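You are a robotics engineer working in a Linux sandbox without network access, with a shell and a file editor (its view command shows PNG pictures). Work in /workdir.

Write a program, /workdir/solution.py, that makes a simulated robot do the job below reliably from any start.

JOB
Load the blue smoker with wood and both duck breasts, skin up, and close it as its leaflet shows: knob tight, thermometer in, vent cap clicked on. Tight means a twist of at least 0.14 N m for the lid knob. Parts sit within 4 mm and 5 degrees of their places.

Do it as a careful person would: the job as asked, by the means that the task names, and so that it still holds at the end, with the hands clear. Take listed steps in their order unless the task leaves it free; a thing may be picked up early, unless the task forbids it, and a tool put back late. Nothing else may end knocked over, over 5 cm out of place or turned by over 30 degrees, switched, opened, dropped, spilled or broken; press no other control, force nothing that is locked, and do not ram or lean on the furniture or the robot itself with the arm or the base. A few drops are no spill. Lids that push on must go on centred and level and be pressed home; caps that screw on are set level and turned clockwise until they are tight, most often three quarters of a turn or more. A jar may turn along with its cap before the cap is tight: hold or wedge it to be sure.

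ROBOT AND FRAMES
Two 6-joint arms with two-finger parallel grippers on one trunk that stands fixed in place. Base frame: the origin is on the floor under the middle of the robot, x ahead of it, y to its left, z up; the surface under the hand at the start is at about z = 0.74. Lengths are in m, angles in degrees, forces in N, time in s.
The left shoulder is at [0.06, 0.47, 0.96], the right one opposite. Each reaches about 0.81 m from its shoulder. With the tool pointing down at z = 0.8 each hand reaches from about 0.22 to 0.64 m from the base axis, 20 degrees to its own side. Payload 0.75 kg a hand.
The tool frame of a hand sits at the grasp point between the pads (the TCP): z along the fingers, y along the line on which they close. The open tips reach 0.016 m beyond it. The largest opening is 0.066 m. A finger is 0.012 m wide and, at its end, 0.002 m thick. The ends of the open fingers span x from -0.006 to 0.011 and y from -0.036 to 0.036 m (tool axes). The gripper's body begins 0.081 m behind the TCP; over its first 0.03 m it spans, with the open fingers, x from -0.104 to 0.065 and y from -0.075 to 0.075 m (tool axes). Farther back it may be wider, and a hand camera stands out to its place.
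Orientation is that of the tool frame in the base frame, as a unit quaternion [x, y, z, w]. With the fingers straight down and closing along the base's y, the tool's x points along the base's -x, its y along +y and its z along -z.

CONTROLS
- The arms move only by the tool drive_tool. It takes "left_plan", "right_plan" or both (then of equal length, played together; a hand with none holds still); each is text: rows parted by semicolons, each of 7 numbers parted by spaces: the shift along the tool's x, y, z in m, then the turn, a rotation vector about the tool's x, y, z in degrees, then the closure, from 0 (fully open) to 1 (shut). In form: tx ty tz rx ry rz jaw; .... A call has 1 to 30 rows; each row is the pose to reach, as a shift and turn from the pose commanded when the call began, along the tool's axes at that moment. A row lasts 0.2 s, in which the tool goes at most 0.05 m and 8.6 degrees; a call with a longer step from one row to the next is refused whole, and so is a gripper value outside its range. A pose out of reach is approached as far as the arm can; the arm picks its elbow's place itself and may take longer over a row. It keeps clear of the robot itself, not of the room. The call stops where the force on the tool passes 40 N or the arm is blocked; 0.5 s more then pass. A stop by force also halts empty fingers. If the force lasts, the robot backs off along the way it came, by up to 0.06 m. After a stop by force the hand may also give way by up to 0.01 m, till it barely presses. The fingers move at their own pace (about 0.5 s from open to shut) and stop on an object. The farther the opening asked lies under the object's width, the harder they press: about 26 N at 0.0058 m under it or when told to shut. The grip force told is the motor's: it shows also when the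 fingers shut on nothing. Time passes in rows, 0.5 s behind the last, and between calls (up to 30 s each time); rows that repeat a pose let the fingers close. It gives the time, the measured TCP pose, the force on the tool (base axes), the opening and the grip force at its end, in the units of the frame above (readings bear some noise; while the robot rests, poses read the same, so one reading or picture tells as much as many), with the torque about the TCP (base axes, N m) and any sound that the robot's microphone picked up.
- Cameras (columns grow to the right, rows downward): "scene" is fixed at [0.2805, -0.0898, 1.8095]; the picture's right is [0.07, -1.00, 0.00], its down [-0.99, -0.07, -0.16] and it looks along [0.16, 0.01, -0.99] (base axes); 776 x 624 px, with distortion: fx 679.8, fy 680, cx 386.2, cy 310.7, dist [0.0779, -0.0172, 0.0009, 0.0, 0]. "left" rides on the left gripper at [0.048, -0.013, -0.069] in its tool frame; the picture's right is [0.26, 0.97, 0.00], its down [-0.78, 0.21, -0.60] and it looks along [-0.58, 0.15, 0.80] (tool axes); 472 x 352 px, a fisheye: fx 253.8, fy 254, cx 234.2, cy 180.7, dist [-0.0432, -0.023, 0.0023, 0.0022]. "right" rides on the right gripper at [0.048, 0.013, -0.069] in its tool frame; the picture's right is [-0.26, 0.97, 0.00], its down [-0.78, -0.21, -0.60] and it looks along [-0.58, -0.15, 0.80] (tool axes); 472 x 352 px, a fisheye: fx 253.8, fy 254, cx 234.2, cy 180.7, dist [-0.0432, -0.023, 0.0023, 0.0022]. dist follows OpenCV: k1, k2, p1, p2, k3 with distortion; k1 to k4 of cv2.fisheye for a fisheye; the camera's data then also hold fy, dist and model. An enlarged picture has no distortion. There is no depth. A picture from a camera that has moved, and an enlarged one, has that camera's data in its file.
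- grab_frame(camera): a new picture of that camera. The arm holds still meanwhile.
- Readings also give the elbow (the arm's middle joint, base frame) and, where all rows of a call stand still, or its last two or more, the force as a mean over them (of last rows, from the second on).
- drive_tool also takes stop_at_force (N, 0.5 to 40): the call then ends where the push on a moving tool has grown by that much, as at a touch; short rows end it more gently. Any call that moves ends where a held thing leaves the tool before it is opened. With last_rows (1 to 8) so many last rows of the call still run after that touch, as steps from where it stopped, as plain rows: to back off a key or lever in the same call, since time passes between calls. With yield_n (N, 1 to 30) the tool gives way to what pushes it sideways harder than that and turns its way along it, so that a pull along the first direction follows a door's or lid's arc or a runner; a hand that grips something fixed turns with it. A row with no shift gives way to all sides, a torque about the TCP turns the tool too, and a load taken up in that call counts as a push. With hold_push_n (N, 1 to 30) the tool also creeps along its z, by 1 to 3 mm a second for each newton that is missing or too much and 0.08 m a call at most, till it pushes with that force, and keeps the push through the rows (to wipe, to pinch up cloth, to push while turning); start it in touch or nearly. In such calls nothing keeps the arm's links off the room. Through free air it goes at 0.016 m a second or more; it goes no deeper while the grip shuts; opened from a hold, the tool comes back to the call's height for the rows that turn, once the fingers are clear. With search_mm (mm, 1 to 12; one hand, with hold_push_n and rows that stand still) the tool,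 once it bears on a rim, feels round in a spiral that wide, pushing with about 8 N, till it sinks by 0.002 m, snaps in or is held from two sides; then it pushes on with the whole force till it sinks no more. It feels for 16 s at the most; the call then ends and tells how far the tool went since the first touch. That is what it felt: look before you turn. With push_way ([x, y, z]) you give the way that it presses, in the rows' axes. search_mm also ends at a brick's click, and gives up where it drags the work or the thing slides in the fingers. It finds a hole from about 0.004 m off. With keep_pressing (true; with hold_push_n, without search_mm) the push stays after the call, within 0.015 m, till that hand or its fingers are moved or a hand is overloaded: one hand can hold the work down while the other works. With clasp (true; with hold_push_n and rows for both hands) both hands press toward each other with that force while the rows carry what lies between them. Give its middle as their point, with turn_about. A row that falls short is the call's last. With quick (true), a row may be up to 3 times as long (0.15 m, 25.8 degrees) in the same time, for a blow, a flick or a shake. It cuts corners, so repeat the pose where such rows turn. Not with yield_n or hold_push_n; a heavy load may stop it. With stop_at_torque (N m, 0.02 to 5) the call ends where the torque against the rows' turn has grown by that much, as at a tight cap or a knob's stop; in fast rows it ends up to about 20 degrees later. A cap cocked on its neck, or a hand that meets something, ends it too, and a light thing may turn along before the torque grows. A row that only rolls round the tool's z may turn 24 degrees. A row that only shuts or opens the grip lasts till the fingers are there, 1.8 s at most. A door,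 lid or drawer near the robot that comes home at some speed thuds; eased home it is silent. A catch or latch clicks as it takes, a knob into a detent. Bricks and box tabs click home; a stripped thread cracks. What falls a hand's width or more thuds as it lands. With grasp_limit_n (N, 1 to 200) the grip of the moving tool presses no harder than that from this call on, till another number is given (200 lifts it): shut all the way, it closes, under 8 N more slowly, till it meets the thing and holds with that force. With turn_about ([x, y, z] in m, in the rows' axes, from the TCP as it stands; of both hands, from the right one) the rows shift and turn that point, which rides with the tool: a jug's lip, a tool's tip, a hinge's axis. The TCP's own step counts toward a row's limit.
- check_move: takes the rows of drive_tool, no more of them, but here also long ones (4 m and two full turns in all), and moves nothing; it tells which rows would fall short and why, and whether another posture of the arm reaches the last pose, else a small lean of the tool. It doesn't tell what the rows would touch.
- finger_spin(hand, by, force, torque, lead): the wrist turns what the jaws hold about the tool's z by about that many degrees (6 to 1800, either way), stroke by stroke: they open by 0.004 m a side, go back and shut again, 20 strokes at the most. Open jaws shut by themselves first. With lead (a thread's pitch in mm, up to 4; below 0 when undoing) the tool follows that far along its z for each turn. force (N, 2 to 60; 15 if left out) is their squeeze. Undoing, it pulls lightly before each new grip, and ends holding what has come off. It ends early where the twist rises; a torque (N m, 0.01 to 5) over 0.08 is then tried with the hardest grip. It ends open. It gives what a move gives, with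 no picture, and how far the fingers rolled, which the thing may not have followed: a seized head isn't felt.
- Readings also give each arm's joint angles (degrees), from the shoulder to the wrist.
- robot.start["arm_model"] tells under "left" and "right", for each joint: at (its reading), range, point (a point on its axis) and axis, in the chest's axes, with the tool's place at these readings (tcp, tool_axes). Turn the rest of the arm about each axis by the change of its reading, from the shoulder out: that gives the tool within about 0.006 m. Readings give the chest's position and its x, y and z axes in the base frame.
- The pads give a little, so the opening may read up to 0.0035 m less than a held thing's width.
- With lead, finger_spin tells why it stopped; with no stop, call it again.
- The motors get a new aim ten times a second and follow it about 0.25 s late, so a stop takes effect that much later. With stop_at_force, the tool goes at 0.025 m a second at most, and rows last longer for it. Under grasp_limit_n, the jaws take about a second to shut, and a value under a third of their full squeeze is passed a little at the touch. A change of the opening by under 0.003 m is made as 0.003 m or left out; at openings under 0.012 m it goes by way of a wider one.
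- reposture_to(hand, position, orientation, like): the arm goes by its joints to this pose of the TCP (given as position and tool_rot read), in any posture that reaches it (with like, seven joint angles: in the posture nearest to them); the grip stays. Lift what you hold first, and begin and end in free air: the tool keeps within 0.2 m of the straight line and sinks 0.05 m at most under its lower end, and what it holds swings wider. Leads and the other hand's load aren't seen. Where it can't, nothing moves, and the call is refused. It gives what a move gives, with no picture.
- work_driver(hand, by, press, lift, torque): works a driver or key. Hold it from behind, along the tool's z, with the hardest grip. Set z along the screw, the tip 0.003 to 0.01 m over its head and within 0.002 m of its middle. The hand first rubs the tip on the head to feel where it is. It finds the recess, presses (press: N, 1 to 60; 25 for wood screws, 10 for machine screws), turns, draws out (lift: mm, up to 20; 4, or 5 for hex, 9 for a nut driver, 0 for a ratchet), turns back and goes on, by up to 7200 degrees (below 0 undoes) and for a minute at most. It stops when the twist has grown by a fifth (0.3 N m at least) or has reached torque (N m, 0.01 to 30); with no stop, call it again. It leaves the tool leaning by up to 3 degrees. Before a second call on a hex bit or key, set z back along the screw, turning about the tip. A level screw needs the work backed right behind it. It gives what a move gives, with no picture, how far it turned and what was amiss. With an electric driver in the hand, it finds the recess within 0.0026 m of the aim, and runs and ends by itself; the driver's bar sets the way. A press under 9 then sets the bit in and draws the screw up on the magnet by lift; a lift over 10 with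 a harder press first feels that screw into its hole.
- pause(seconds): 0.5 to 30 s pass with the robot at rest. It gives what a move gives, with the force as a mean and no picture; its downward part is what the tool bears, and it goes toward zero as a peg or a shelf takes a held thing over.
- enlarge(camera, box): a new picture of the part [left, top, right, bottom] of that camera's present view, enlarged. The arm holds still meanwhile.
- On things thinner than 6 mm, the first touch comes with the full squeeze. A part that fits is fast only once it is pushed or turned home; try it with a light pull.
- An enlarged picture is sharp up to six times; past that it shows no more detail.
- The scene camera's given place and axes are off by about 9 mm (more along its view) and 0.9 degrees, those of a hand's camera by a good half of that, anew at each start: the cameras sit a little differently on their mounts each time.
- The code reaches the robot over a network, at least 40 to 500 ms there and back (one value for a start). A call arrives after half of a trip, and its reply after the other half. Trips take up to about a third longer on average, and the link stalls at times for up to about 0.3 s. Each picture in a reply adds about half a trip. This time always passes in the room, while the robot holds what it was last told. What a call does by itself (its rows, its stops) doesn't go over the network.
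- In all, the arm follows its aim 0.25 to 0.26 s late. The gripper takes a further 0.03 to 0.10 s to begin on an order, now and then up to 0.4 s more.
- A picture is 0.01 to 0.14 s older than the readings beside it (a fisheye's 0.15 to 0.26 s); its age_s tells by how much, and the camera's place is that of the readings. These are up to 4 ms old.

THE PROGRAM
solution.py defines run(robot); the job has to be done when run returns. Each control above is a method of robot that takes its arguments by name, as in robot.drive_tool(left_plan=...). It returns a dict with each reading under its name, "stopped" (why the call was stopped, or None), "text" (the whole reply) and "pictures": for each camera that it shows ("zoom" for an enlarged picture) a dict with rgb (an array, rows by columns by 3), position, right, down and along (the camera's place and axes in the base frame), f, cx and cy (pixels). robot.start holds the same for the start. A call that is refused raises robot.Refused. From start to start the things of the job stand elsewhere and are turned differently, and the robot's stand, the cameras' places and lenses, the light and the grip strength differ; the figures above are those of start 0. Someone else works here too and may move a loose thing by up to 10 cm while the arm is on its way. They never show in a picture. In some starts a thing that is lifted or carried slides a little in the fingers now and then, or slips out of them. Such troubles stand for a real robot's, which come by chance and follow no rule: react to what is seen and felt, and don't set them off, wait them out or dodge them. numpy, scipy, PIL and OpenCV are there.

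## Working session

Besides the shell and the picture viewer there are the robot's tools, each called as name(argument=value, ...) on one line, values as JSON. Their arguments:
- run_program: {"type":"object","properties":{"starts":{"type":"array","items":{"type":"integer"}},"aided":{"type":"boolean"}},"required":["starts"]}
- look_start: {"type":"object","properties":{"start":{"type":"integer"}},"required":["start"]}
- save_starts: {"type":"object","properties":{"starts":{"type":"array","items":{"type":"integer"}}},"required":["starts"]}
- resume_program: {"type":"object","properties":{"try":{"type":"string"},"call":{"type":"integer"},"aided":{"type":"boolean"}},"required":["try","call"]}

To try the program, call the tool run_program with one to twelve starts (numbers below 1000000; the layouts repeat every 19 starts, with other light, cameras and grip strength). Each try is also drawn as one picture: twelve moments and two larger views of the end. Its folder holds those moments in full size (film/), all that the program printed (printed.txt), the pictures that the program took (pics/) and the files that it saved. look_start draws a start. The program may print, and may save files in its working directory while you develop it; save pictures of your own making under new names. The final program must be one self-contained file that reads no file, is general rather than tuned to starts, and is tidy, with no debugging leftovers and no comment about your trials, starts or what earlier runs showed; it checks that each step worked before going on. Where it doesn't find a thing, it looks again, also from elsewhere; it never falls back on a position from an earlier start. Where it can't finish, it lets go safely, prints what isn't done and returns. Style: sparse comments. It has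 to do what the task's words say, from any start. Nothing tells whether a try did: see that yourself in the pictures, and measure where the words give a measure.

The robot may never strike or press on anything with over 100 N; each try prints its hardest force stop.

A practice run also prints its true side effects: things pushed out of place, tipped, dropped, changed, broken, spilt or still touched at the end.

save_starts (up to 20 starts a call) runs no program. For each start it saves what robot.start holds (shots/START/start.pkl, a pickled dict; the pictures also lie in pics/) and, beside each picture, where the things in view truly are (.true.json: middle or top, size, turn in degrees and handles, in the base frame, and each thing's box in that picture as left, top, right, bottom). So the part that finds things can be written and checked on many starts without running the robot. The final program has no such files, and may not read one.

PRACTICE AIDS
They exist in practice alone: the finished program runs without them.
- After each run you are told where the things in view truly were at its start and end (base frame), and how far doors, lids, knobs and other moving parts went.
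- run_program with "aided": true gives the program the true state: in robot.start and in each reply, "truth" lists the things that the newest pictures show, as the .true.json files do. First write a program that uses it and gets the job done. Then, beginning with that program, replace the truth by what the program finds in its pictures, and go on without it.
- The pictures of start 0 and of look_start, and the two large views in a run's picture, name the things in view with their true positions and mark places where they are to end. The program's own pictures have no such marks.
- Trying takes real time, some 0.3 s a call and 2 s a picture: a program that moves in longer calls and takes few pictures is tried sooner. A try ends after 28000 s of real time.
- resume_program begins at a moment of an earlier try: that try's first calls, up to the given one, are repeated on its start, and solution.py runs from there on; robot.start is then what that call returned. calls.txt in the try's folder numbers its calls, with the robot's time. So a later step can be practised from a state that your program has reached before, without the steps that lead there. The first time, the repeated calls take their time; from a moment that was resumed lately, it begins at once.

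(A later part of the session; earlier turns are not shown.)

```bash
cd /workdir; grep -n -i "cap" runs/067_start276/trace.txt | cut -c1-220 | tail -150 | head -120; cat runs/067_start276/printed.txt | tail -30
```

```text
6378:1323   fit cap BAD 0.29 21 [-0.7 -2.3  0.3  0.   0.2  1.3] sd [ 3.7  3.7  4.5  2.2  2.3 12.4]
6380:1323   fit cap BAD 0.25 16 [-0.7 -2.8  0.1  0.1 -0.   5.1] sd [ 3.7  3.7  4.6  2.2  2.3 12.4]
6382:1323   fit cap ok 0.51 35 [ 1.1 -4.9  0.4 -0.   0.   1. ] sd [ 3.7  3.7  4.6  2.2  2.3 12.4]
6384:1323   fit cap BAD 0.19 13 [-4.7  0.1 -0.1 -0.  -0.1  1.2] sd [ 3.7  3.7  4.6  2.2  2.3 12.4]
6386:1323   fit cap BAD 0.29 24 [-0.6 -2.4  0.3  0.   0.1 -0.6] sd [ 3.7  3.7  4.6  2.2  2.3 12.4]
6388:1323   fit cap BAD 0.19 15 [ 0.7 -2.   0.1 -0.   0.  -4.2] sd [ 3.7  3.7  4.6  2.2  2.3 12.4]
6390:1323   fit cap BAD 0.33 20 [ 6.6 -1.   0.   0.  -0.  -5.2] sd [ 3.7  3.8  4.6  2.2  2.3 12.4]
6392:1323   fit cap BAD 0.26 15 [ 4.1 -2.   0.1 -0.   0.   4.6] sd [ 3.7  3.8  4.6  2.2  2.3 12.4]
6394:1323   fit cap BAD 0.17 9 [ 4.5  0.3  0.2 -0.   0.  10.5] sd [ 3.6  3.8  4.6  2.2  2.3 12.4]
6396:1323   fit cap BAD 0.25 19 [ 4.3 -1.1  0.3  0.1  0.1  4.4] sd [ 3.6  3.8  4.6  2.2  2.3 12.4]
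6398:1323   fit cap BAD 0.4 31 [ 6.7  0.5  0.6 -0.1  0.5 -6.9] sd [ 3.6  3.7  4.6  2.2  2.3 12.4]
6400:1323   fit cap BAD 0.22 15 [ 1.2 -0.  -0.3  0.1 -0.1 -5.9] sd [ 3.6  3.7  4.6  2.2  2.3 12.4]
6402:1323   fit cap ok 0.43 32 [  4.5  -3.2   0.2  -0.3  -0.  -18.2] sd [ 3.7  3.7  4.6  2.2  2.3 12.4]
6404:1323   fit cap BAD 0.09 7 [-3.3  1.3 -0.1 -0.1 -0.2 -2.7] sd [ 3.7  3.7  4.6  2.2  2.3 12.4]
6406:1323   fit cap BAD 0.3 16 [-1.1  3.   0.1 -0.   0.  -0.3] sd [ 3.7  3.7  4.7  1.   1.2 12.4]
6408:1323   fit cap BAD 0.25 18 [-1.3  2.8  0.1  0.2  0.2 -0.4] sd [ 3.7  3.7  4.5  2.2  2.3 12.4]
6410:1323   fit cap ok 0.46 37 [-6.8  1.4 -0.1  0.  -0.1 -3.9] sd [ 3.7  3.8  4.6  2.2  2.3 12.4]
6412:1323   fit cap BAD 0.3 23 [-3.5 -8.   0.2 -0.4  0.1 -0.5] sd [ 3.7  3.7  4.6  2.2  2.3 12.4]
6414:1323   fit cap BAD 0.24 18 [-3.5 -4.7 -0.1 -0.2 -0.1 10.3] sd [ 3.7  3.7  4.6  2.2  2.3 12.4]
6416:1323   fit cap BAD 0.36 22 [ 6.2 -7.2  0.8  0.1  0.5 15.7] sd [ 3.7  3.7  4.6  2.2  2.3 12.4]
6418:1323   fit cap BAD 0.38 24 [-6.5 -1.1  0.4  0.1 -0.2 -3.1] sd [ 3.7  3.8  4.6  2.2  2.3 12.4]
6420:1323   fit cap BAD 0.22 13 [-3.6  0.6  0.2  0.1 -0.  -3.1] sd [ 3.7  3.8  4.6  2.2  2.3 12.4]
6422:1323   fit cap BAD 0.27 17 [ -3.8   1.9   0.1  -0.1  -0.  -14.3] sd [ 3.7  3.8  4.6  2.2  2.3 12.4]
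6424:1323   fit cap BAD 0.15 11 [-3.6 -1.1 -0.  -0.  -0.  -2.4] sd [ 3.7  3.8  4.6  2.2  2.3 12.4]
6426:1323 FIND cap area [(0.2, array([ 484., -330.]), 0)]
6427:1323   fit cap BAD 0.3 16 [-1.1  3.   0.1 -0.   0.  -0.3] sd [ 3.7  3.7  4.7  1.   1.2 12.4]
6429:1323 FIND cap area [(0.29, array([ 484. , -346.5]), 90), (0.23, array([ 480. , -321.1]), 90), (0.2, array([ 484., -330.]), 180), (0.17, array([ 478. , -320.9]), 90)]
6430:1323   fit cap ok 0.59 49 [-0.4 -4.5  0.3 -0.7 -0.  -1. ] sd [ 3.7  3.7  4.5  2.2  2.3 12.4]
6432:1323   fit cap BAD 0.19 17 [-1.1 -2.4 -0.2 -0.  -0.   4.4] sd [ 3.7  3.7  4.5  2.2  2.3 12.4]
6434:1323   fit cap BAD 0.31 23 [-2.3 -2.2  0.3  0.   0.1  1.8] sd [ 3.7  3.7  4.5  2.2  2.3 12.4]
6436:1323   fit cap BAD 0.22 15 [-0.6 -3.1 -0.2  0.2 -0.2  3.9] sd [ 3.7  3.7  4.6  2.2  2.3 12.4]
6438:1323   fit cap ok 0.49 34 [-0.5 -5.   0.4  0.1  0.  -0.5] sd [ 3.7  3.7  4.6  2.2  2.3 12.4]
6440:1323   fit cap BAD 0.21 17 [-5.9 -0.3 -0.2 -0.  -0.1  5.1] sd [ 3.7  3.7  4.6  2.2  2.3 12.4]
6442:1323   fit cap BAD 0.27 22 [-2.3 -2.6  0.4  0.   0.2  0.5] sd [ 3.7  3.7  4.6  2.2  2.3 12.4]
6444:1323   fit cap BAD 0.16 14 [-0.2 -2.2 -0.3  0.1 -0.2 -2. ] sd [ 3.7  3.7  4.6  2.2  2.3 12.4]
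6446:1323   fit cap BAD 0.33 20 [ 6.6 -0.9 -0.   0.  -0.1 -5.1] sd [ 3.7  3.8  4.6  2.2  2.3 12.4]
6448:1323   fit cap BAD 0.24 14 [ 3.7 -1.9  0.2 -0.1  0.   4.1] sd [ 3.7  3.8  4.6  2.2  2.3 12.4]
6450:1323   fit cap BAD 0.18 11 [ 4.6  0.5  0.1 -0.   0.  10.2] sd [ 3.6  3.8  4.6  2.2  2.3 12.4]
6452:1323   fit cap BAD 0.21 17 [ 3.5 -0.8  0.2  0.1  0.3  3.2] sd [ 3.6  3.8  4.6  2.2  2.3 12.4]
6454:1323   fit cap BAD 0.4 31 [ 6.8  0.5  0.6 -0.1  0.4 -6.9] sd [ 3.6  3.7  4.6  2.2  2.3 12.4]
6456:1323   fit cap BAD 0.25 17 [ 0.8  0.2 -0.2 -0.   0.  -5.5] sd [ 3.6  3.7  4.6  2.2  2.3 12.4]
6458:1323   fit cap ok 0.41 31 [  4.4  -3.2   0.2  -0.3  -0.  -18.4] sd [ 3.7  3.7  4.6  2.2  2.3 12.4]
6460:1323   fit cap BAD 0.12 10 [-3.9  1.9 -0.  -0.1 -0.2 -3.2] sd [ 3.7  3.7  4.6  2.2  2.3 12.4]
6462:1323   fit cap BAD 0.25 18 [-1.4  3.   0.1  0.3  0.2 -0.1] sd [ 3.7  3.7  4.5  2.2  2.3 12.4]
6464:1323   fit cap ok 0.41 31 [-6.6  0.4 -0.1 -0.   0.  -4. ] sd [ 3.7  3.8  4.6  2.2  2.3 12.4]
6466:1323   fit cap BAD 0.3 23 [-3.3 -8.3  0.4 -0.5  0.1  1.5] sd [ 3.7  3.7  4.6  2.2  2.3 12.4]
6468:1323   fit cap BAD 0.23 18 [-3.4 -4.7 -0.1 -0.2 -0.1 10.3] sd [ 3.7  3.7  4.6  2.2  2.3 12.4]
6470:1323   fit cap BAD 0.36 22 [ 6.1 -7.2  0.8  0.1  0.5 15.4] sd [ 3.7  3.7  4.6  2.2  2.3 12.4]
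6472:1323   fit cap BAD 0.39 25 [-6.5 -1.2  0.4  0.1 -0.1 -2.9] sd [ 3.7  3.8  4.6  2.2  2.3 12.4]
6474:1323   fit cap BAD 0.24 15 [-3.5  0.8  0.2  0.1 -0.  -3.5] sd [ 3.7  3.8  4.6  2.2  2.3 12.4]
6476:1323   fit cap BAD 0.23 14 [ -3.8  -1.3   0.2   0.1   0.  -12.8] sd [ 3.7  3.8  4.6  2.2  2.3 12.4]
6478:1323   fit cap BAD 0.16 11 [-3.7 -1.2 -0.1 -0.  -0.  -2.3] sd [ 3.7  3.8  4.6  2.2  2.3 12.4]
6480:1323 MERIT cap 0.2 0.33
6486:1327 FIND cap area [(0.41, array([ 488.4, -318.5]), 90), (0.35, array([ 482., -318.]), 0), (0.33, array([ 484., -318.]), 180), (0.15, array([ 466., -322.]), 0)]
6487:1327   fit cap ok 0.62 32 [0.1 0.4 0.6 0.  0.  1.1] sd [ 4.7  3.8  4.6  2.2  2.3 12.4]
6489:1327   fit cap BAD 0.34 18 [-0.2 -0.1  0.2 -0.1  0.1  0.2] sd [ 4.7  3.8  4.6  2.2  2.3 12.4]
6491:1327   fit cap ok 0.43 28 [ 0.6  0.7  0.5 -0.1 -0.  -5.2] sd [ 4.6  3.8  4.6  2.2  2.3 12.4]
6493:1327   fit cap BAD 0.37 30 [-1.8 -0.8  0.5  0.2  0.3  6.2] sd [ 4.6  3.8  4.6  2.2  2.3 12.4]
6495:1327   fit cap ok 0.5 37 [ 1.   0.1  0.8 -0.   0.2 -0.6] sd [ 4.6  3.8  4.6  2.2  2.3 12.4]
6497:1327   fit cap BAD 0.3 23 [-1.1  1.   0.8  0.   0.  -2.1] sd [ 4.6  3.7  4.6  2.2  2.3 12.4]
6499:1327   fit cap BAD 0.33 24 [-1.   1.   0.8 -0.1  0.  -5.2] sd [ 4.7  3.7  4.6  2.2  2.3 12.4]
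6501:1327   fit cap BAD 0.35 18 [ 1.2 -2.1  0.   0.1  0.1  2.8] sd [ 4.7  3.7  4.6  2.2  2.3 12.4]
6503:1327   fit cap ok 0.54 28 [ 1.5  0.9 -0.  -0.   0.  -0.5] sd [ 4.7  3.8  4.7  1.   1.2 12.4]
6505:1327   fit cap BAD 0.39 26 [-0.9  0.8 -0.1  0.1  0.  -0.2] sd [ 4.7  3.8  4.6  2.2  2.3 12.4]
6507:1327   fit cap BAD 0.37 18 [-0.4 -2.1 -0.1  0.   0.  -0. ] sd [ 4.5  3.7  4.7  1.   1.2 12.4]
6509:1327 FIND cap area [(0.35, array([ 482., -318.]), 0), (0.15, array([ 466., -322.]), 0)]
6510:1327   fit cap ok 0.51 26 [ 1.4  1.  -0.  -0.   0.  -0.6] sd [ 4.7  3.8  4.7  1.   1.2 12.4]
6512:1327   fit cap BAD 0.37 18 [-0.2 -2.  -0.1  0.   0.  -0. ] sd [ 4.5  3.7  4.7  1.   1.2 12.4]
6514:1327 FIND cap area [(0.41, array([ 488.4, -318.5]), 90), (0.33, array([ 484., -318.]), 180)]
6515:1327   fit cap ok 0.65 34 [ 0.1  0.2  0.8 -0.   0.   1.3] sd [ 4.7  3.8  4.6  2.2  2.3 12.4]
6517:1327   fit cap BAD 0.33 18 [-0.3  0.2  0.3 -0.1  0.1 -0.3] sd [ 4.7  3.8  4.6  2.2  2.3 12.4]
6519:1327   fit cap ok 0.44 29 [ 0.6  0.8  0.5 -0.1 -0.  -5.1] sd [ 4.6  3.8  4.6  2.2  2.3 12.4]
6521:1327   fit cap BAD 0.36 29 [-1.7 -0.9  0.5  0.1  0.2  5.9] sd [ 4.6  3.8  4.6  2.2  2.3 12.4]
6523:1327   fit cap ok 0.53 41 [ 1.1  0.2  0.8 -0.   0.2 -0.3] sd [ 4.6  3.8  4.6  2.2  2.3 12.4]
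6525:1327   fit cap BAD 0.29 23 [-1.5  0.8  0.4  0.  -0.  -2.6] sd [ 4.6  3.7  4.6  2.2  2.3 12.4]
6527:1327   fit cap BAD 0.32 23 [-0.9  0.8  0.8 -0.1 -0.  -5. ] sd [ 4.7  3.7  4.6  2.2  2.3 12.4]
6529:1327   fit cap BAD 0.39 21 [ 0.8 -2.4  0.1  0.1  0.2  2.8] sd [ 4.7  3.7  4.6  2.2  2.3 12.4]
6531:1327   fit cap BAD 0.39 28 [-0.7  0.8 -0.1  0.1 -0.  -0. ] sd [ 4.7  3.8  4.6  2.2  2.3 12.4]
6533:1327 MERIT cap 0.3 0.33
6539:1331 FIND cap area [(0.35, array([ 482.9, -324. ]), 90), (0.32, array([ 490. , -329.1]), 90), (0.3, array([ 480., -316.]), 0), (0.29, array([ 482., -332.]), 0), (0.29, array([ 480., -316.]), 180), (0.26, array([ 482
6540:1331   fit cap BAD 0.36 20 [ 3.8 -0.4  0.1 -0.1 -0.  -1.3] sd [ 3.7  4.2  4.7  2.2  2.3 12.4]
6542:1331   fit cap BAD 0.32 19 [-0.8 -2.2  0.   0.   0.1  3.7] sd [ 3.7  4.1  4.7  2.2  2.3 12.4]
6544:1331   fit cap ok 0.52 39 [-1.9 -4.3 -0.3  0.1 -0.2 -6.1] sd [ 3.7  4.1  4.7  2.2  2.3 12.4]
6546:1331   fit cap BAD 0.32 25 [-0.1 -2.2 -0.1 -0.2  0.1  2.8] sd [ 3.7  4.   4.7  2.2  2.3 12.4]
6548:1331   fit cap BAD 0.38 27 [ 0.6 -3.8  0.1 -0.1 -0.1  2.8] sd [ 3.7  4.   4.7  2.2  2.3 12.4]
6550:1331   fit cap BAD 0.34 26 [-0.6 -2.1 -0.3 -0.2 -0.3 -6.2] sd [ 3.7  4.1  4.7  2.2  2.3 12.4]
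6552:1331   fit cap ok 0.54 39 [-2.3 -2.7 -0.4  0.1 -0.7 -9.1] sd [ 3.7  4.1  4.7  2.2  2.3 12.4]
6554:1331   fit cap ok 0.41 25 [  4.    2.9   0.2  -0.    0.  -11.2] sd [ 3.7  4.2  4.7  2.2  2.3 12.4]
6556:1331   fit cap ok 0.44 27 [-2.6  3.   0.4  0.  -0.2 -9. ] sd [ 3.7  4.2  4.8  2.2  2.3 12.4]
6558:1331   fit cap BAD 0.31 25 [-2.2  0.1 -0.1 -0.1  0.  -5.8] sd [ 3.7  4.2  4.8  2.2  2.3 12.4]
6560:1331   fit cap BAD 0.37 28 [-1.8 10.9  0.4  0.2  0.1 -3.6] sd [ 3.7  4.2  4.7  2.2  2.3 12.4]
6562:1331   fit cap BAD 0.29 20 [-3.6 -1.7 -0.4 -0.  -0.1  4.5] sd [ 3.7  4.2  4.8  2.2  2.3 12.4]
6564:1331   fit cap ok 0.47 34 [-2.9  2.   0.7 -0.  -0.1 -9.3] sd [ 3.7  4.3  4.8  2.2  2.3 12.4]
6566:1331   fit cap BAD 0.34 17 [-2.7  0.2 -0.5 -0.2  0.1  4.4] sd [ 3.7  4.3  4.8  2.2  2.3 12.4]
6568:1331   fit cap BAD 0.35 19 [-3.9  1.7 -0.1 -0.1 -0.   1.3] sd [ 3.7  4.3  4.8  2.2  2.3 12.4]
6570:1331   fit cap BAD 0.38 21 [-2.9 -0.5 -0.3 -0.  -0.   6.2] sd [ 3.7  4.3  4.8  2.2  2.3 12.4]
6572:1331   fit cap BAD 0.38 19 [ 1.3 -6.5 -0.1  0.1 -0.  -0.3] sd [ 3.7  4.1  4.8  1.   1.2 12.4]
6574:1331   fit cap ok 0.44 21 [-3.3 -0.2 -0.2  0.  -0.1 -0.5] sd [ 3.7  4.2  4.8  1.   1.2 12.4]
6576:1331   fit cap BAD 0.29 20 [ 0.9 -6.  -0.4 -0.4 -0.2 -0.3] sd [ 3.7  4.1  4.7  2.2  2.3 12.4]
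6578:1331   fit cap BAD 0.34 22 [-3.5 -0.  -0.4  0.2  0.   0.3] sd [ 3.7  4.2  4.7  2.2  2.3 12.4]
6580:1331 FIND cap area [(0.3, array([ 480., -316.]), 0), (0.29, array([ 482., -332.]), 0)]
6581:1331   fit cap BAD 0.4 20 [ 1.1 -6.6 -0.   0.1 -0.  -0.1] sd [ 3.7  4.1  4.8  1.   1.2 12.4]
6583:1331   fit cap ok 0.44 21 [-3.3 -0.2 -0.2  0.  -0.1 -0.5] sd [ 3.7  4.2  4.8  1.   1.2 12.4]
6585:1331 FIND cap area [(0.35, array([ 482.9, -324. ]), 90), (0.32, array([ 490. , -329.1]), 90), (0.29, array([ 480., -316.]), 180), (0.26, array([ 482., -332.]), 180)]
6586:1331   fit cap BAD 0.36 19 [ 3.9 -0.6  0.1 -0.1 -0.1 -1.6] sd [ 3.7  4.2  4.7  2.2  2.3 12.4]
6588:1331   fit cap BAD 0.33 20 [-0.9 -2.2 -0.1  0.   0.   4. ] sd [ 3.7  4.1  4.7  2.2  2.3 12.4]
6590:1331   fit cap ok 0.49 38 [-1.8 -4.5 -0.3  0.1 -0.3 -5.9] sd [ 3.7  4.1  4.7  2.2  2.3 12.4]
6592:1331   fit cap BAD 0.32 24 [-0.4 -2.1 -0.  -0.2  0.1  3.9] sd [ 3.7  4.   4.7  2.2  2.3 12.4]
6594:1331   fit cap BAD 0.37 26 [ 0.7 -3.8  0.1 -0.1 -0.1  3. ] sd [ 3.7  4.   4.7  2.2  2.3 12.4]
6596:1331   fit cap BAD 0.3 23 [-0.3 -2.  -0.2 -0.1 -0.3 -6.8] sd [ 3.7  4.1  4.7  2.2  2.3 12.4]
6598:1331   fit cap ok 0.54 39 [-2.2 -2.9 -0.5  0.1 -0.6 -8.5] sd [ 3.7  4.1  4.7  2.2  2.3 12.4]
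6600:1331   fit cap ok 0.41 24 [ 3.4  3.3  0.3 -0.1  0.1 -9.6] sd [ 3.7  4.2  4.7  2.2  2.3 12.4]
6602:1331   fit cap ok 0.45 27 [-2.6  2.9  0.4  0.  -0.1 -9. ] sd [ 3.7  4.2  4.8  2.2  2.3 12.4]
6604:1331   fit cap BAD 0.31 23 [-2.   0.1  0.   0.  -0.  -6.3] sd [ 3.7  4.2  4.8  2.2  2.3 12.4]
6606:1331   fit cap BAD 0.21 15 [-4.5  6.4 -0.   0.2  0.  -2.3] sd [ 3.7  4.2  4.7  2.2  2.3 12.4]
6608:1331   fit cap BAD 0.31 22 [-3.7 -1.8 -0.3  0.  -0.   4.6] sd [ 3.7  4.2  4.8  2.2  2.3 12.4]
6610:1331   fit cap ok 0.46 34 [-2.9  1.9  0.7 -0.  -0.1 -9. ] sd [ 3.7  4.3  4.8  2.2  2.3 12.4]
6612:1331   fit cap BAD 0.33 17 [-2.9  0.3 -0.5 -0.3  0.1  4.6] sd [ 3.7  4.3  4.8  2.2  2.3 12.4]
6614:1331   fit cap BAD 0.34 18 [-4.   1.8 -0.1 -0.1 -0.   1.4] sd [ 3.7  4.3  4.8  2.2  2.3 12.4]
6616:1331   fit cap BAD 0.36 20 [-2.9 -0.7 -0.3 -0.  -0.   5.7] sd [ 3.7  4.3  4.8  2.2  2.3 12.4]
The cap is 2.8 mm and 0.0 degrees off its place.
The cap is 5.9 mm and 0.0 degrees off its place.
The cap is 6.5 mm and 0.0 degrees off its place.
The cap is 6.1 mm and 0.0 degrees off its place.
The cap is 5.1 mm and 0.0 degrees off its place.
The cap is 5.1 mm and 0.0 degrees off its place.
The cap is 5.6 mm and 0.0 degrees off its place.
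The cap is 0.8 mm and 0.0 degrees off its place.
Setback: the cap is nowhere to be seen.
The cap is 2.4 mm and 0.0 degrees off its place.
Setback: the cap is nowhere to be seen.
Setback: the cap is nowhere to be seen.
Setback: the right arm cannot reach [ 480. -325.  814.].
Setback: the cap stands otherwise than planned.
Setback: the cap is not where it was.
Setback: the cap is not where it was.
Setback: the cap is not where it was.
Not done: put in the cap, put in the thermometer, click the cap on, put the stand back.
```

```bash
cd /workdir; grep -n -E "GRASP|INSPECT|REST|!!!|press |MERIT|AUDIT|audit|state|heard|stirred|lowered|MATCH|lose|LOST" runs/067_start276/trace.txt | awk -F: '$1>3000' | sed -n '/GRASP cap/,$p' | cut -c1-260 | head -150
```

```text
3098:998 GRASP cap left (15, 0, 17) [220.3  24.  837.1]
3134:1012 press left 10 {} at [224.8  14.2 867.6] F [ 0.5 -3.7 14.7] 
3135:1013 press left 16 {} at [225.2  11.6 867.4] F [ 1.6 -4.6 17.4] 
3136:1014 press left 23 {} at [226.1   8.3 866.8] F [ 2.9 -5.4 27.3] 
3137:1015 press left 30 {} at [226.6   6.8 866.8] F [ 0.  -0.2  1.5] stopped in row 5 (left hand): the force on the tool passed its limit at 40 N (the readings are from after the stop); the commanded pose is now the measured one
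3138:1016 press left 30 {} at [230.   -2.9 856.4] F [-0.8  4.7 35.2] 
3140:1018 press left 30 {} at [233.4 -11.7 856.3] F [-1.4  6.6 30.7] 
3157:1025 INSPECT cap 0 [  1.  -67.9  41.7] 2.4 0.0
3158:1025   AUDIT cap vs lid err [ 204.2 -187.4 -170.5] yaw 73.5 tilt est 0.3 true 169 true rel [-182.2 -275.2  212.5] yaw -73.0
3160:1025 !!! the cap is nowhere to be seen 
3165:1026 MERIT cap 0 0.33
3175:1027 MERIT cap 0 0.33
3186:1030 MERIT cap 0 0.33
3198:1034 MERIT cap 0 0.33
3209:1038 MERIT cap 0 0.33
3218:1042 MERIT cap 0 0.33
3229:1046 MERIT cap 0 0.33
3239:1050 MERIT cap 0 0.33
3248:1054 MERIT cap 0 0.33
3258:1058 MERIT cap 0 0.33
3267:1062 MERIT cap 0 0.33
3278:1066 MERIT cap 0 0.33
3287:1070 MERIT cap 0 0.33
3296:1074 MERIT cap 0 0.33
3305:1078 MERIT cap 0 0.33
3314:1082 MERIT cap 0 0.33
3319:1083 MERIT cap 0 0.33
3323:1084 !!! the cap is nowhere to be seen 
3420:1097 MERIT cap 0 0.33
3522:1110 MERIT cap 0 0.33
3611:1113 MERIT cap 0.19 0.33
3623:1117 MERIT cap 0 0.33
3713:1121 MERIT cap 0 0.33
3802:1125 MERIT cap 0.27 0.33
3889:1129 MERIT cap 0.02 0.33
3979:1133 MERIT cap 0.23 0.33
4066:1137 MERIT cap 0.15 0.33
4156:1141 MERIT cap 0.07 0.33
4245:1145 MERIT cap 0.19 0.33
4336:1149 MERIT cap 0.08 0.33
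4425:1153 MERIT cap 0.33 0.33
4514:1157 MERIT cap 0.3 0.33
4602:1161 MERIT cap 0.19 0.33
4691:1165 MERIT cap 0.17 0.33
4788:1178 MERIT cap 0 0.33
4840:1181   AUDIT cap vs world err [ 464.  -526.5 -254.9] yaw -7.3 tilt est 90.0 true 179 
4841:1181 MERIT cap 0.33 0.2
4846:1183 GRASP cap right (0, 45, 7) [ 499.3 -320.9  752.1]
4853:1186 !!! the right arm cannot reach [ 480. -325.  814.] 
4872:1194 MERIT cap 0 0.33
4952:1197 MERIT cap 0.15 0.33
5033:1201 MERIT cap 0.12 0.33
5122:1205 MERIT cap 0.3 0.33
5207:1209 MERIT cap 0.21 0.33
5260:1213 MERIT cap 0.33 0.33
5263:1216 play right 3 dev [ 0.1  0.1  0.7 -0.1  0.4 -0.4] F [-6.4 -7.9 -1.6] w 66.0 {'grasp_limit_n': 200} heard: thud
5319:1217   AUDIT cap vs world err [ 541.2 -568.1  -93.4] yaw -44.8 tilt est 90.2 true 90 
5320:1217 MERIT cap 0.36 0.33
5326:1219 GRASP cap right (180, 55, 7) [ 448.1 -336.6  751.6]
5338:1224 !!! the cap stands otherwise than planned 
5417:1236 MERIT cap 0 0.33
5465:1239 MERIT cap 0.11 0.33
5514:1243 MERIT cap 0.28 0.33
5563:1247 MERIT cap 0.09 0.33
5677:1251 MERIT cap 0.3 0.33
5760:1255 MERIT cap 0.32 0.33
5823:1259   AUDIT cap vs world err [ 561.6 -566.5  -92.9] yaw -28.8 tilt est 89.8 true 90 
5824:1259 MERIT cap 0.54 0.33
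5830:1261 GRASP cap right (0, 55, 7) [ 470.8 -334.3  752. ]
5844:1266 !!! the cap is not where it was 
5957:1280 MERIT cap 0.07 0.33
6037:1283 MERIT cap 0.19 0.33
6090:1287 MERIT cap 0.3 0.33
6179:1291 MERIT cap 0.13 0.33
6225:1295   AUDIT cap vs world err [ 564.4 -564.7  -93. ] yaw -24.3 tilt est 89.8 true 90 
6226:1295 MERIT cap 0.45 0.33
6232:1297 GRASP cap right (180, 45, 7) [ 474.3 -332.3  751.9]
6249:1304 !!! the cap is not where it was 
6368:1320 MERIT cap 0 0.33
6480:1323 MERIT cap 0.2 0.33
6533:1327 MERIT cap 0.3 0.33
6622:1331 MERIT cap 0.16 0.33
6666:1335   AUDIT cap vs world err [ 566.  -562.1  -93. ] yaw -22.6 tilt est 89.9 true 90 
6667:1335 MERIT cap 0.35 0.33
6673:1337 GRASP cap right (0, 65, 7) [ 476.  -329.6  751.9]
6685:1342 !!! the cap is not where it was 
```

```bash
cd /workdir; cat src/f_world.py; sed -n 1,206p src/c_models.py | grep -n -i -E "cap|vent|CLOSED|lid" 
```

```text
# ---------------------------------------------------------------- the things and how they are seen

WIDE = "guard", "grid", "lid"
MISTAKES = {"block": [flat(0, 0, 90, 0)], "grid": [flat(0, -12, 0, 0), flat(0, 12, 0, 0)]}
COCKED = {"grid": [pose([-8 * s, 0, 2], ry(14 * s)) for s in (-1, 1)]}  # with one side on the pan's rim


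class Thing:
    """A thing whose pose is kept relative to what bears it: the table, another thing or an arm."""

    def __init__(self, belief, name):
        self.belief, self.name, self.sort = belief, name, name.split()[0]
        self.kind, self.parent, self.found = KINDS[self.sort], None, False
        belief.put(name, flat(400, 0, 0), [100] * 6)
        self.slot, self.origin, self.last, self.sighting = None, None, None, (np.nan, self.place())
        self.tries, self.misses, self.sought = 0, 0, False
        self.by_feel = self.sort == "duck"  # pale skin hardly shows over steel

    @property
    def blocks(self):
        return [self.name] + (self.parent.blocks if self.parent else [])

    def place(self):
        return self.parent.place() @ self.belief[self.name] if self.parent else self.belief[self.name]

    def known(self):
        return self.found and (not isinstance(self.parent, Thing) or self.parent.known())

    def rides(self, other):
        return self is other or self.parent is other or (isinstance(self.parent, Thing) and self.parent.rides(other))

    def is_propped(self):
        """Whether it is a wide part that has fallen on other things."""
        return self.sort in WIDE and not (self.parent or self.slot) and self.place()[2, 3] > TABLE + 4

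    def wanted(self):
        """The share of edges that confirms it: less if it was missed before and yet had not moved."""
        return max(0.2, self.kind.least - 0.15 - 0.08 * self.misses)

    def lose(self):
        self.last, self.found = self.place(), False
        if self.misses > 2:  # something else was taken for it, so it may be anywhere
            self.sighting = np.nan, self.last

    def attach(self, parent, relative, sd):
        self.parent, self.found = parent, True
        self.belief.put(self.name, relative, sd)

    def rest(self, parent, z, shift, spin):
        """Takes the thing to stand level at a height in its new parent's frame."""
        T = inv(parent.place()) @ self.place() if parent else self.place()
        self.attach(parent, flat(*T[:2, 3], yaw_of(T), z), [shift, shift, 0.3, 0.2, 0.2, spin])


class World:
    def __init__(self, robot):
        self.robot, self.belief = robot, Belief()
        self.things = {name: Thing(self.belief, name) for name in (
            "lid", "pan", "stand", "thermometer", "cap", "guard", "grid", "board", "duck 1", "duck 2", "knob",
            "block 1", "block 2", "block 3")}
        self.belief.put("scene", np.eye(4), [8, 8, 12, 0.7, 0.7, 0.7])
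        self.arms = [Arm(robot, self.belief, name) for name in ("left", "right")]
        self.overview = Shot(robot.start["pictures"]["scene"])
        self.scene_mount = self.overview.T

    def known(self):
        return [thing for thing in self.things.values() if thing.known()]

    def scene_camera(self):
        error = self.belief["scene"]
        return pose(self.scene_mount[:3, 3] + error[:3, 3], error[:3, :3] @ self.scene_mount[:3, :3])

    def fit(self, shot, camera, blocks, subject, edges_at, size, slack=1.0, wanted=0.4):
        """Fits a subject's edges to a picture and takes the result in if enough of them match."""
        shot.T = start = camera()
        T, H = self.belief.slope(lambda: start @ inv(camera()) @ subject.place(), blocks + subject.blocks)
        ray = np.r_[T[:3, 3] - start[:3, 3], 0, 0, 0] * 0.3 / size
        noise = np.diag([0.25] * 3 + [20 / size] * 3) ** 2 + np.outer(ray, ray)
        spread = H @ self.belief.cov @ H.T + slack ** 2 * noise
        rounds = 4 if np.trace(spread[:3, :3]) > 30 or np.trace(spread[3:, 3:]) > 12 else 2
        step, information, share, count = fit_edges(shot, edges_at, T, spread, rounds)
        good = share > wanted and count > (12 if share > 0.5 else 16)
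        trace("  fit", subject.name, "ok" if good else "BAD", round(share, 2), count, step, "sd", np.sqrt(np.diag(spread))) if count or subject.name == self.focus else 0  # DEV
        if good:
            self.belief.absorb(H, spread, step, information)
            shot.T = camera()
        return share if good or (wanted > 1 and count > 12) else 0

    def around(self, thing, shot):
        """What may hide a thing in a picture; a hand's own load is masked instead."""
        near = [other for other in self.known()
                if other is not thing and norm((other.place() - thing.place())[:3, 3]) < 330
                and not (shot.fisheye and isinstance(other.parent, Arm))]
        return [(PLATFORM, pose(6 * EX))] + [(other.kind, other.place()) for other in near]

    def fit_thing(self, shot, camera, blocks, thing, wanted=0.4):
        eye, others, floor = camera()[:3, 3], self.around(thing, shot), thing.kind.lowest(thing.place()) + 1
        return self.fit(shot, camera, blocks, thing, lambda T: visible_edges(thing.kind, T, eye, others, floor),
                        thing.kind.size[:2].max(), 3 if thing.sort == "duck" else 1, wanted)

    def locate(self, shot, camera, blocks, thing, wanted=0.4, doubts=(0, 4), enough=0.72):
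        """Fits a thing as well as can be, trying with more doubt and from the poses it is easily mistaken for."""
        belief, loose = self.belief, isinstance(thing.parent, Arm)
        before = best = belief.save()
        most = 0
        scale = np.array([1, 0.25, 1, 0.3, 1.5, 0.3] if loose else [1, 1, 0, 0, 0, 1])
        mistakes = COCKED if thing.slot else {} if thing.parent else MISTAKES
        for doubt in doubts:
            for mistake in [np.eye(4)] + mistakes.get(thing.sort, []):
                belief.restore(before)
                belief.value[thing.name] = belief[thing.name] @ mistake
                belief.blur(thing.name, doubt * scale)
                if doubt and not loose and len(blocks) > 1:
                    belief.blur(blocks[3], np.multiply(DRIFT, 2))
                share = self.fit_thing(shot, camera, blocks, thing, wanted)
                margin = 0.02 if not ((doubt or thing.slot) and most) else 0.15 if loose else 0.08
                bar = thing.kind.least + min(0.03 * doubt, 0.11) if doubt and loose else 0
                if share > max(most + margin, bar):
                    most, best = share, belief.save()
            if most > (0.5 if loose and not doubt else enough):
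                break
        belief.restore(best)
        shot.T = camera()
        if most and thing.sort == "thermometer" and not is_tipped(thing.place()):
            self.read_dial(shot, thing)
        return most

    def read_dial(self, shot, thing):
        """Corrects the thermometer's turn about its stem from where its needle points, unless glare hides that."""
        def redness(points):
            return -sample(shot.tones, shot.project(apply(thing.place(), points + 52.8 * EZ))).sum(2)

        radii, across = np.linspace(3, 11.5, 12), np.linspace(-1.5, 1.5, 31)
        axes = np.array([rz(NEEDLE + angle).T for angle in range(360)])
        rays = redness(radii[:, None] * axes[:, None, 0])
        profile = gaussian_filter1d(np.percentile(rays - np.median(rays, 0), 30, axis=1), 2, mode="wrap")
        angle = profile.argmax()
        strip = redness(radii[:, None, None] * axes[angle, 0] + across[:, None] * axes[angle, 1])
        weight = np.maximum(1e-9, 2 * strip - strip.max(1, keepdims=True) - strip.min(1, keepdims=True))
        angle = wrap(angle + np.degrees(np.polyfit(radii, weight @ across / weight.sum(1), 1)[0]))
        trace("  dial", round(angle, 1), "peak %.3f" % profile.max(), shot.fisheye)  # DEV
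        if profile.max() > 0.012:
            self.belief.value[thing.name] = self.belief[thing.name] @ pose(R=rz(angle))

    def align(self, shot, camera, blocks, things):
        """Fits several things as one, which finds a camera's pose from far off."""
        anchor, eye, parts = things[0], camera()[:3, 3], []
        for thing in things:
            into = inv(anchor.place()) @ thing.place()
            rows = visible_edges(thing.kind, thing.place(), eye, self.around(thing, shot))
            parts.append(np.c_[apply(into, rows[:, :3]), rows[:, 3:6] @ into[:3, :3].T, rows[:, 6:9] @ into[:3, :3].T,
                               rows[:, 9:]][::2])
        return self.fit(shot, camera, blocks, anchor, lambda T: np.vstack(parts), 300, 6, 0.3)

    def in_view(self, shot, thing):
        """The share of a thing's edges that a picture can show."""
        T, eye = thing.place(), shot.T[:3, 3]
        points = apply(T, visible_edges(thing.kind, T, eye, self.around(thing, shot))[:, :3])
        seen = sample(shot.free, np.r_[shot.project(points), [[0, 0]]][None], cv2.INTER_NEAREST).sum()
        return seen / max(1, len(visible_edges(thing.kind, T, eye, [])))

    def grab(self, camera):
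        return Shot(self.robot.grab_frame(camera=camera)["pictures"][camera])

    def fit_fingers(self, shot, arm, wanted):
        return self.fit(shot, arm.camera, arm.blocks + [arm.mount], arm, lambda T: finger_edges(arm.width), 200, 0.5,
                        wanted)

    def calibrate(self, arm):
        """Finds where a hand's camera sits by the fingers, seen against one background after another."""
        shares = {}
        for x, yaw in itertools.product((360, 440, 280), (0, 60, -60)):
            arm.jump(pose([x, 200 * arm.side, 990], rz(yaw) @ DOWN))
            arm.open()
            self.focus = arm.name  # DEV
            shot = self.grab(arm.name)
            shares[shot] = self.fit_fingers(shot, arm, 2)
            if max(shares.values()) > 0.945 - 0.015 * len(shares):
                break
        self.fit_fingers(max(shares, key=shares.get), arm, 0.6)
        arm.calibrated = True

    def look(self, arm, *things):
        """Looks with a hand's camera at what it holds, at these things and at landmarks; returns the shares matched."""
        shot, blocks, shares = self.grab(arm.name), arm.blocks + [arm.mount], {}
        trace("look", arm.name, "#%d" % mark(shot), "at", arm.place()[:3, 3], "q", arm.q); self.focus = things[0].name if things else None  # DEV
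        if not arm.held and arm.width > OPEN - 3:
            self.fit_fingers(shot, arm, 0.6)
        shot.T = arm.camera()
        for finger in finger_solids(arm.width):
            shot.hide(arm.place(), finger, 1.2)
        if arm.held:
            shares[arm.held] = self.locate(shot, arm.camera, blocks, arm.held, 0.3, (0, 2, 5, 11))
            wired = arm.held.sort == "grid"
            for part in arm.held.kind.outlines if wired else arm.held.kind.solids:
                shot.hide(arm.held.place(), part, 1.2 if wired else 2)
        marks = [thing for thing in self.known() if not thing.rides(arm) and self.in_view(shot, thing) > 0.3]
        marks.sort(key=lambda thing: norm(thing.place()[:3, 3] - shot.T[:3, 3]) / thing.kind.size[:2].max() ** 0.5)
        if marks and arm.doubt() > 3:
            self.align(shot, arm.camera, blocks, marks)
        for thing in [thing for thing in marks if thing not in things and thing.sort != "duck"][:3]:
            self.fit_thing(shot, arm.camera, blocks, thing, 0.55)
        doubts = (0,) if arm.held and arm.held.kind.size.max() > 150 else (0, 4)  # a wide load hides too much
        for thing in things:
            shares[thing] = self.locate(shot, arm.camera, blocks, thing, thing.wanted(), doubts,
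                                        0.45 if arm.held else 0.72)
        keep(shot)  # DEV
        self.shot = shot
        return shares

    def hide_arms(self, shot):
        for arm in self.arms:
            _, points, _ = chain(arm.side, arm.q)
            for solid in hand_body(round(arm.width)).solids:
                shot.hide(arm.place(), solid, 10)
            for a, b in ((points[1], points[2]), (points[2], points[3])):
                shot.hide(np.eye(4), Solid(np.vstack([end + slab(40, 40, -40, 40).corners for end in (a, b)])), 10)

    def zoom(self, points, margin):
        """An enlarged scene picture around some points."""
        self.overview.T = self.scene_camera()
        pixels = self.overview.project(points)
        low, high = pixels.min(0) - margin * 0.65, pixels.max(0) + margin * 0.65
        grow = np.maximum(0, 110 - (high - low)) / 2
        low, high = np.clip([low - grow, high + grow], 0, self.overview.size)
        if (high - low).min() < 20:
            return None
        shot = Shot(self.robot.enlarge(camera="scene", box=[int(v) for v in (*low, *high)])["pictures"]["zoom"])
        shot.T = self.scene_camera()
        self.hide_arms(shot)
        trace("zoom", "#%d" % mark(shot)); self.focus = None  # DEV
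        return shot

    def look_from_above(self, *things):
        """Fits things on an enlarged scene picture; returns the shares matched."""
        shot = self.zoom(np.vstack([apply(thing.place(), thing.kind.wire) for thing in things]), 25)
        shares = dict.fromkeys(things, 0)
        for thing in things if shot else ():
            arm = isinstance(thing.parent, Arm) and thing.parent
            shares[thing] = self.fit_thing(shot, self.scene_camera, ["scene"], thing, 0.7 if arm else 0.5)
            if arm and thing.sort == "lid" and not shares[thing]:  # it blinds the hand's camera, so the arm may be off
                before = self.belief.save()
                self.belief.blur(arm.blocks[3], [3, 3, 0, 0, 0, 0.5])
                shares[thing] = self.fit_thing(shot, self.scene_camera, ["scene"], thing, 0.8)
                if not shares[thing]:
                    self.belief.restore(before)
        keep(shot)  # DEV
        return shares

    def layout(self, *without):
        """The bodies around, with their poses, but for some things and what they bear."""
        return [(PLATFORM, np.eye(4))] + [(thing.kind, thing.place()) for thing in self.known()
                                          if not any(thing.rides(other) for other in without)]


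def clearance(body, T, layout, far=30):
    return min([far] + [body.gap(T, other, U, far) for other, U in layout])
77:    def __init__(self, size, tone, solids, outlines, marks=(), least=0.55):
78:        super().__init__(solids)
100:LID_PARTS = [slab(63, 98, 0, 7), slab(67, 102, 7, 39.5), drum(3, 40, 52), drum(8, 40, 52, COLLAR),
104:def lid_kind(*foot):
105:    return Kind((136, 206, 52), BLUE, LID_PARTS,
113:CLOSED = lid_kind((66.9, 101.9, -52.4), (68, 103, -48.4))  # on the pan, the two have one outline
118:    "lid": lid_kind((68, 103, 7.2)),
127:    "block": Kind((32, 28, 17), WOOD, [Solid(BLOCK)], [Outline(BLOCK, WOOD, 72, creases=1)], least=0.6),
128:    "duck": Kind((112, 50, 26), SKIN, [Solid(breast([(55, 24, 0), (55, 24, 14), (35, 13, 25)])[::3])],
134:    "cap": Kind((24, 24, 17), RED, [drum(12, 0, 17)],
150:         ("grid", "pan", 0, 46.5), ("duck", "pan", 46.6, 49.5), ("duck", "pan", -46.6, 49.5), ("lid", "pan", 0, 55),
151:         ("knob", "lid", 0, 44), ("cap", "lid", COLLAR, 41.5), ("thermometer", "lid", GROMMET, 14)]
160:def finger_solids(width):
166:    return [Solid((np.array(part) + width / 2 * EY) * [1, s, 1]) for part in (blade, knuckle) for s in (-1, 1)]
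171:    return Body(finger_solids(width) + HAND_BODY)
199:        for solid in other.solids:
200:            t = solid.crossing(start, points, -0.8 if place is T else 0.3)
```

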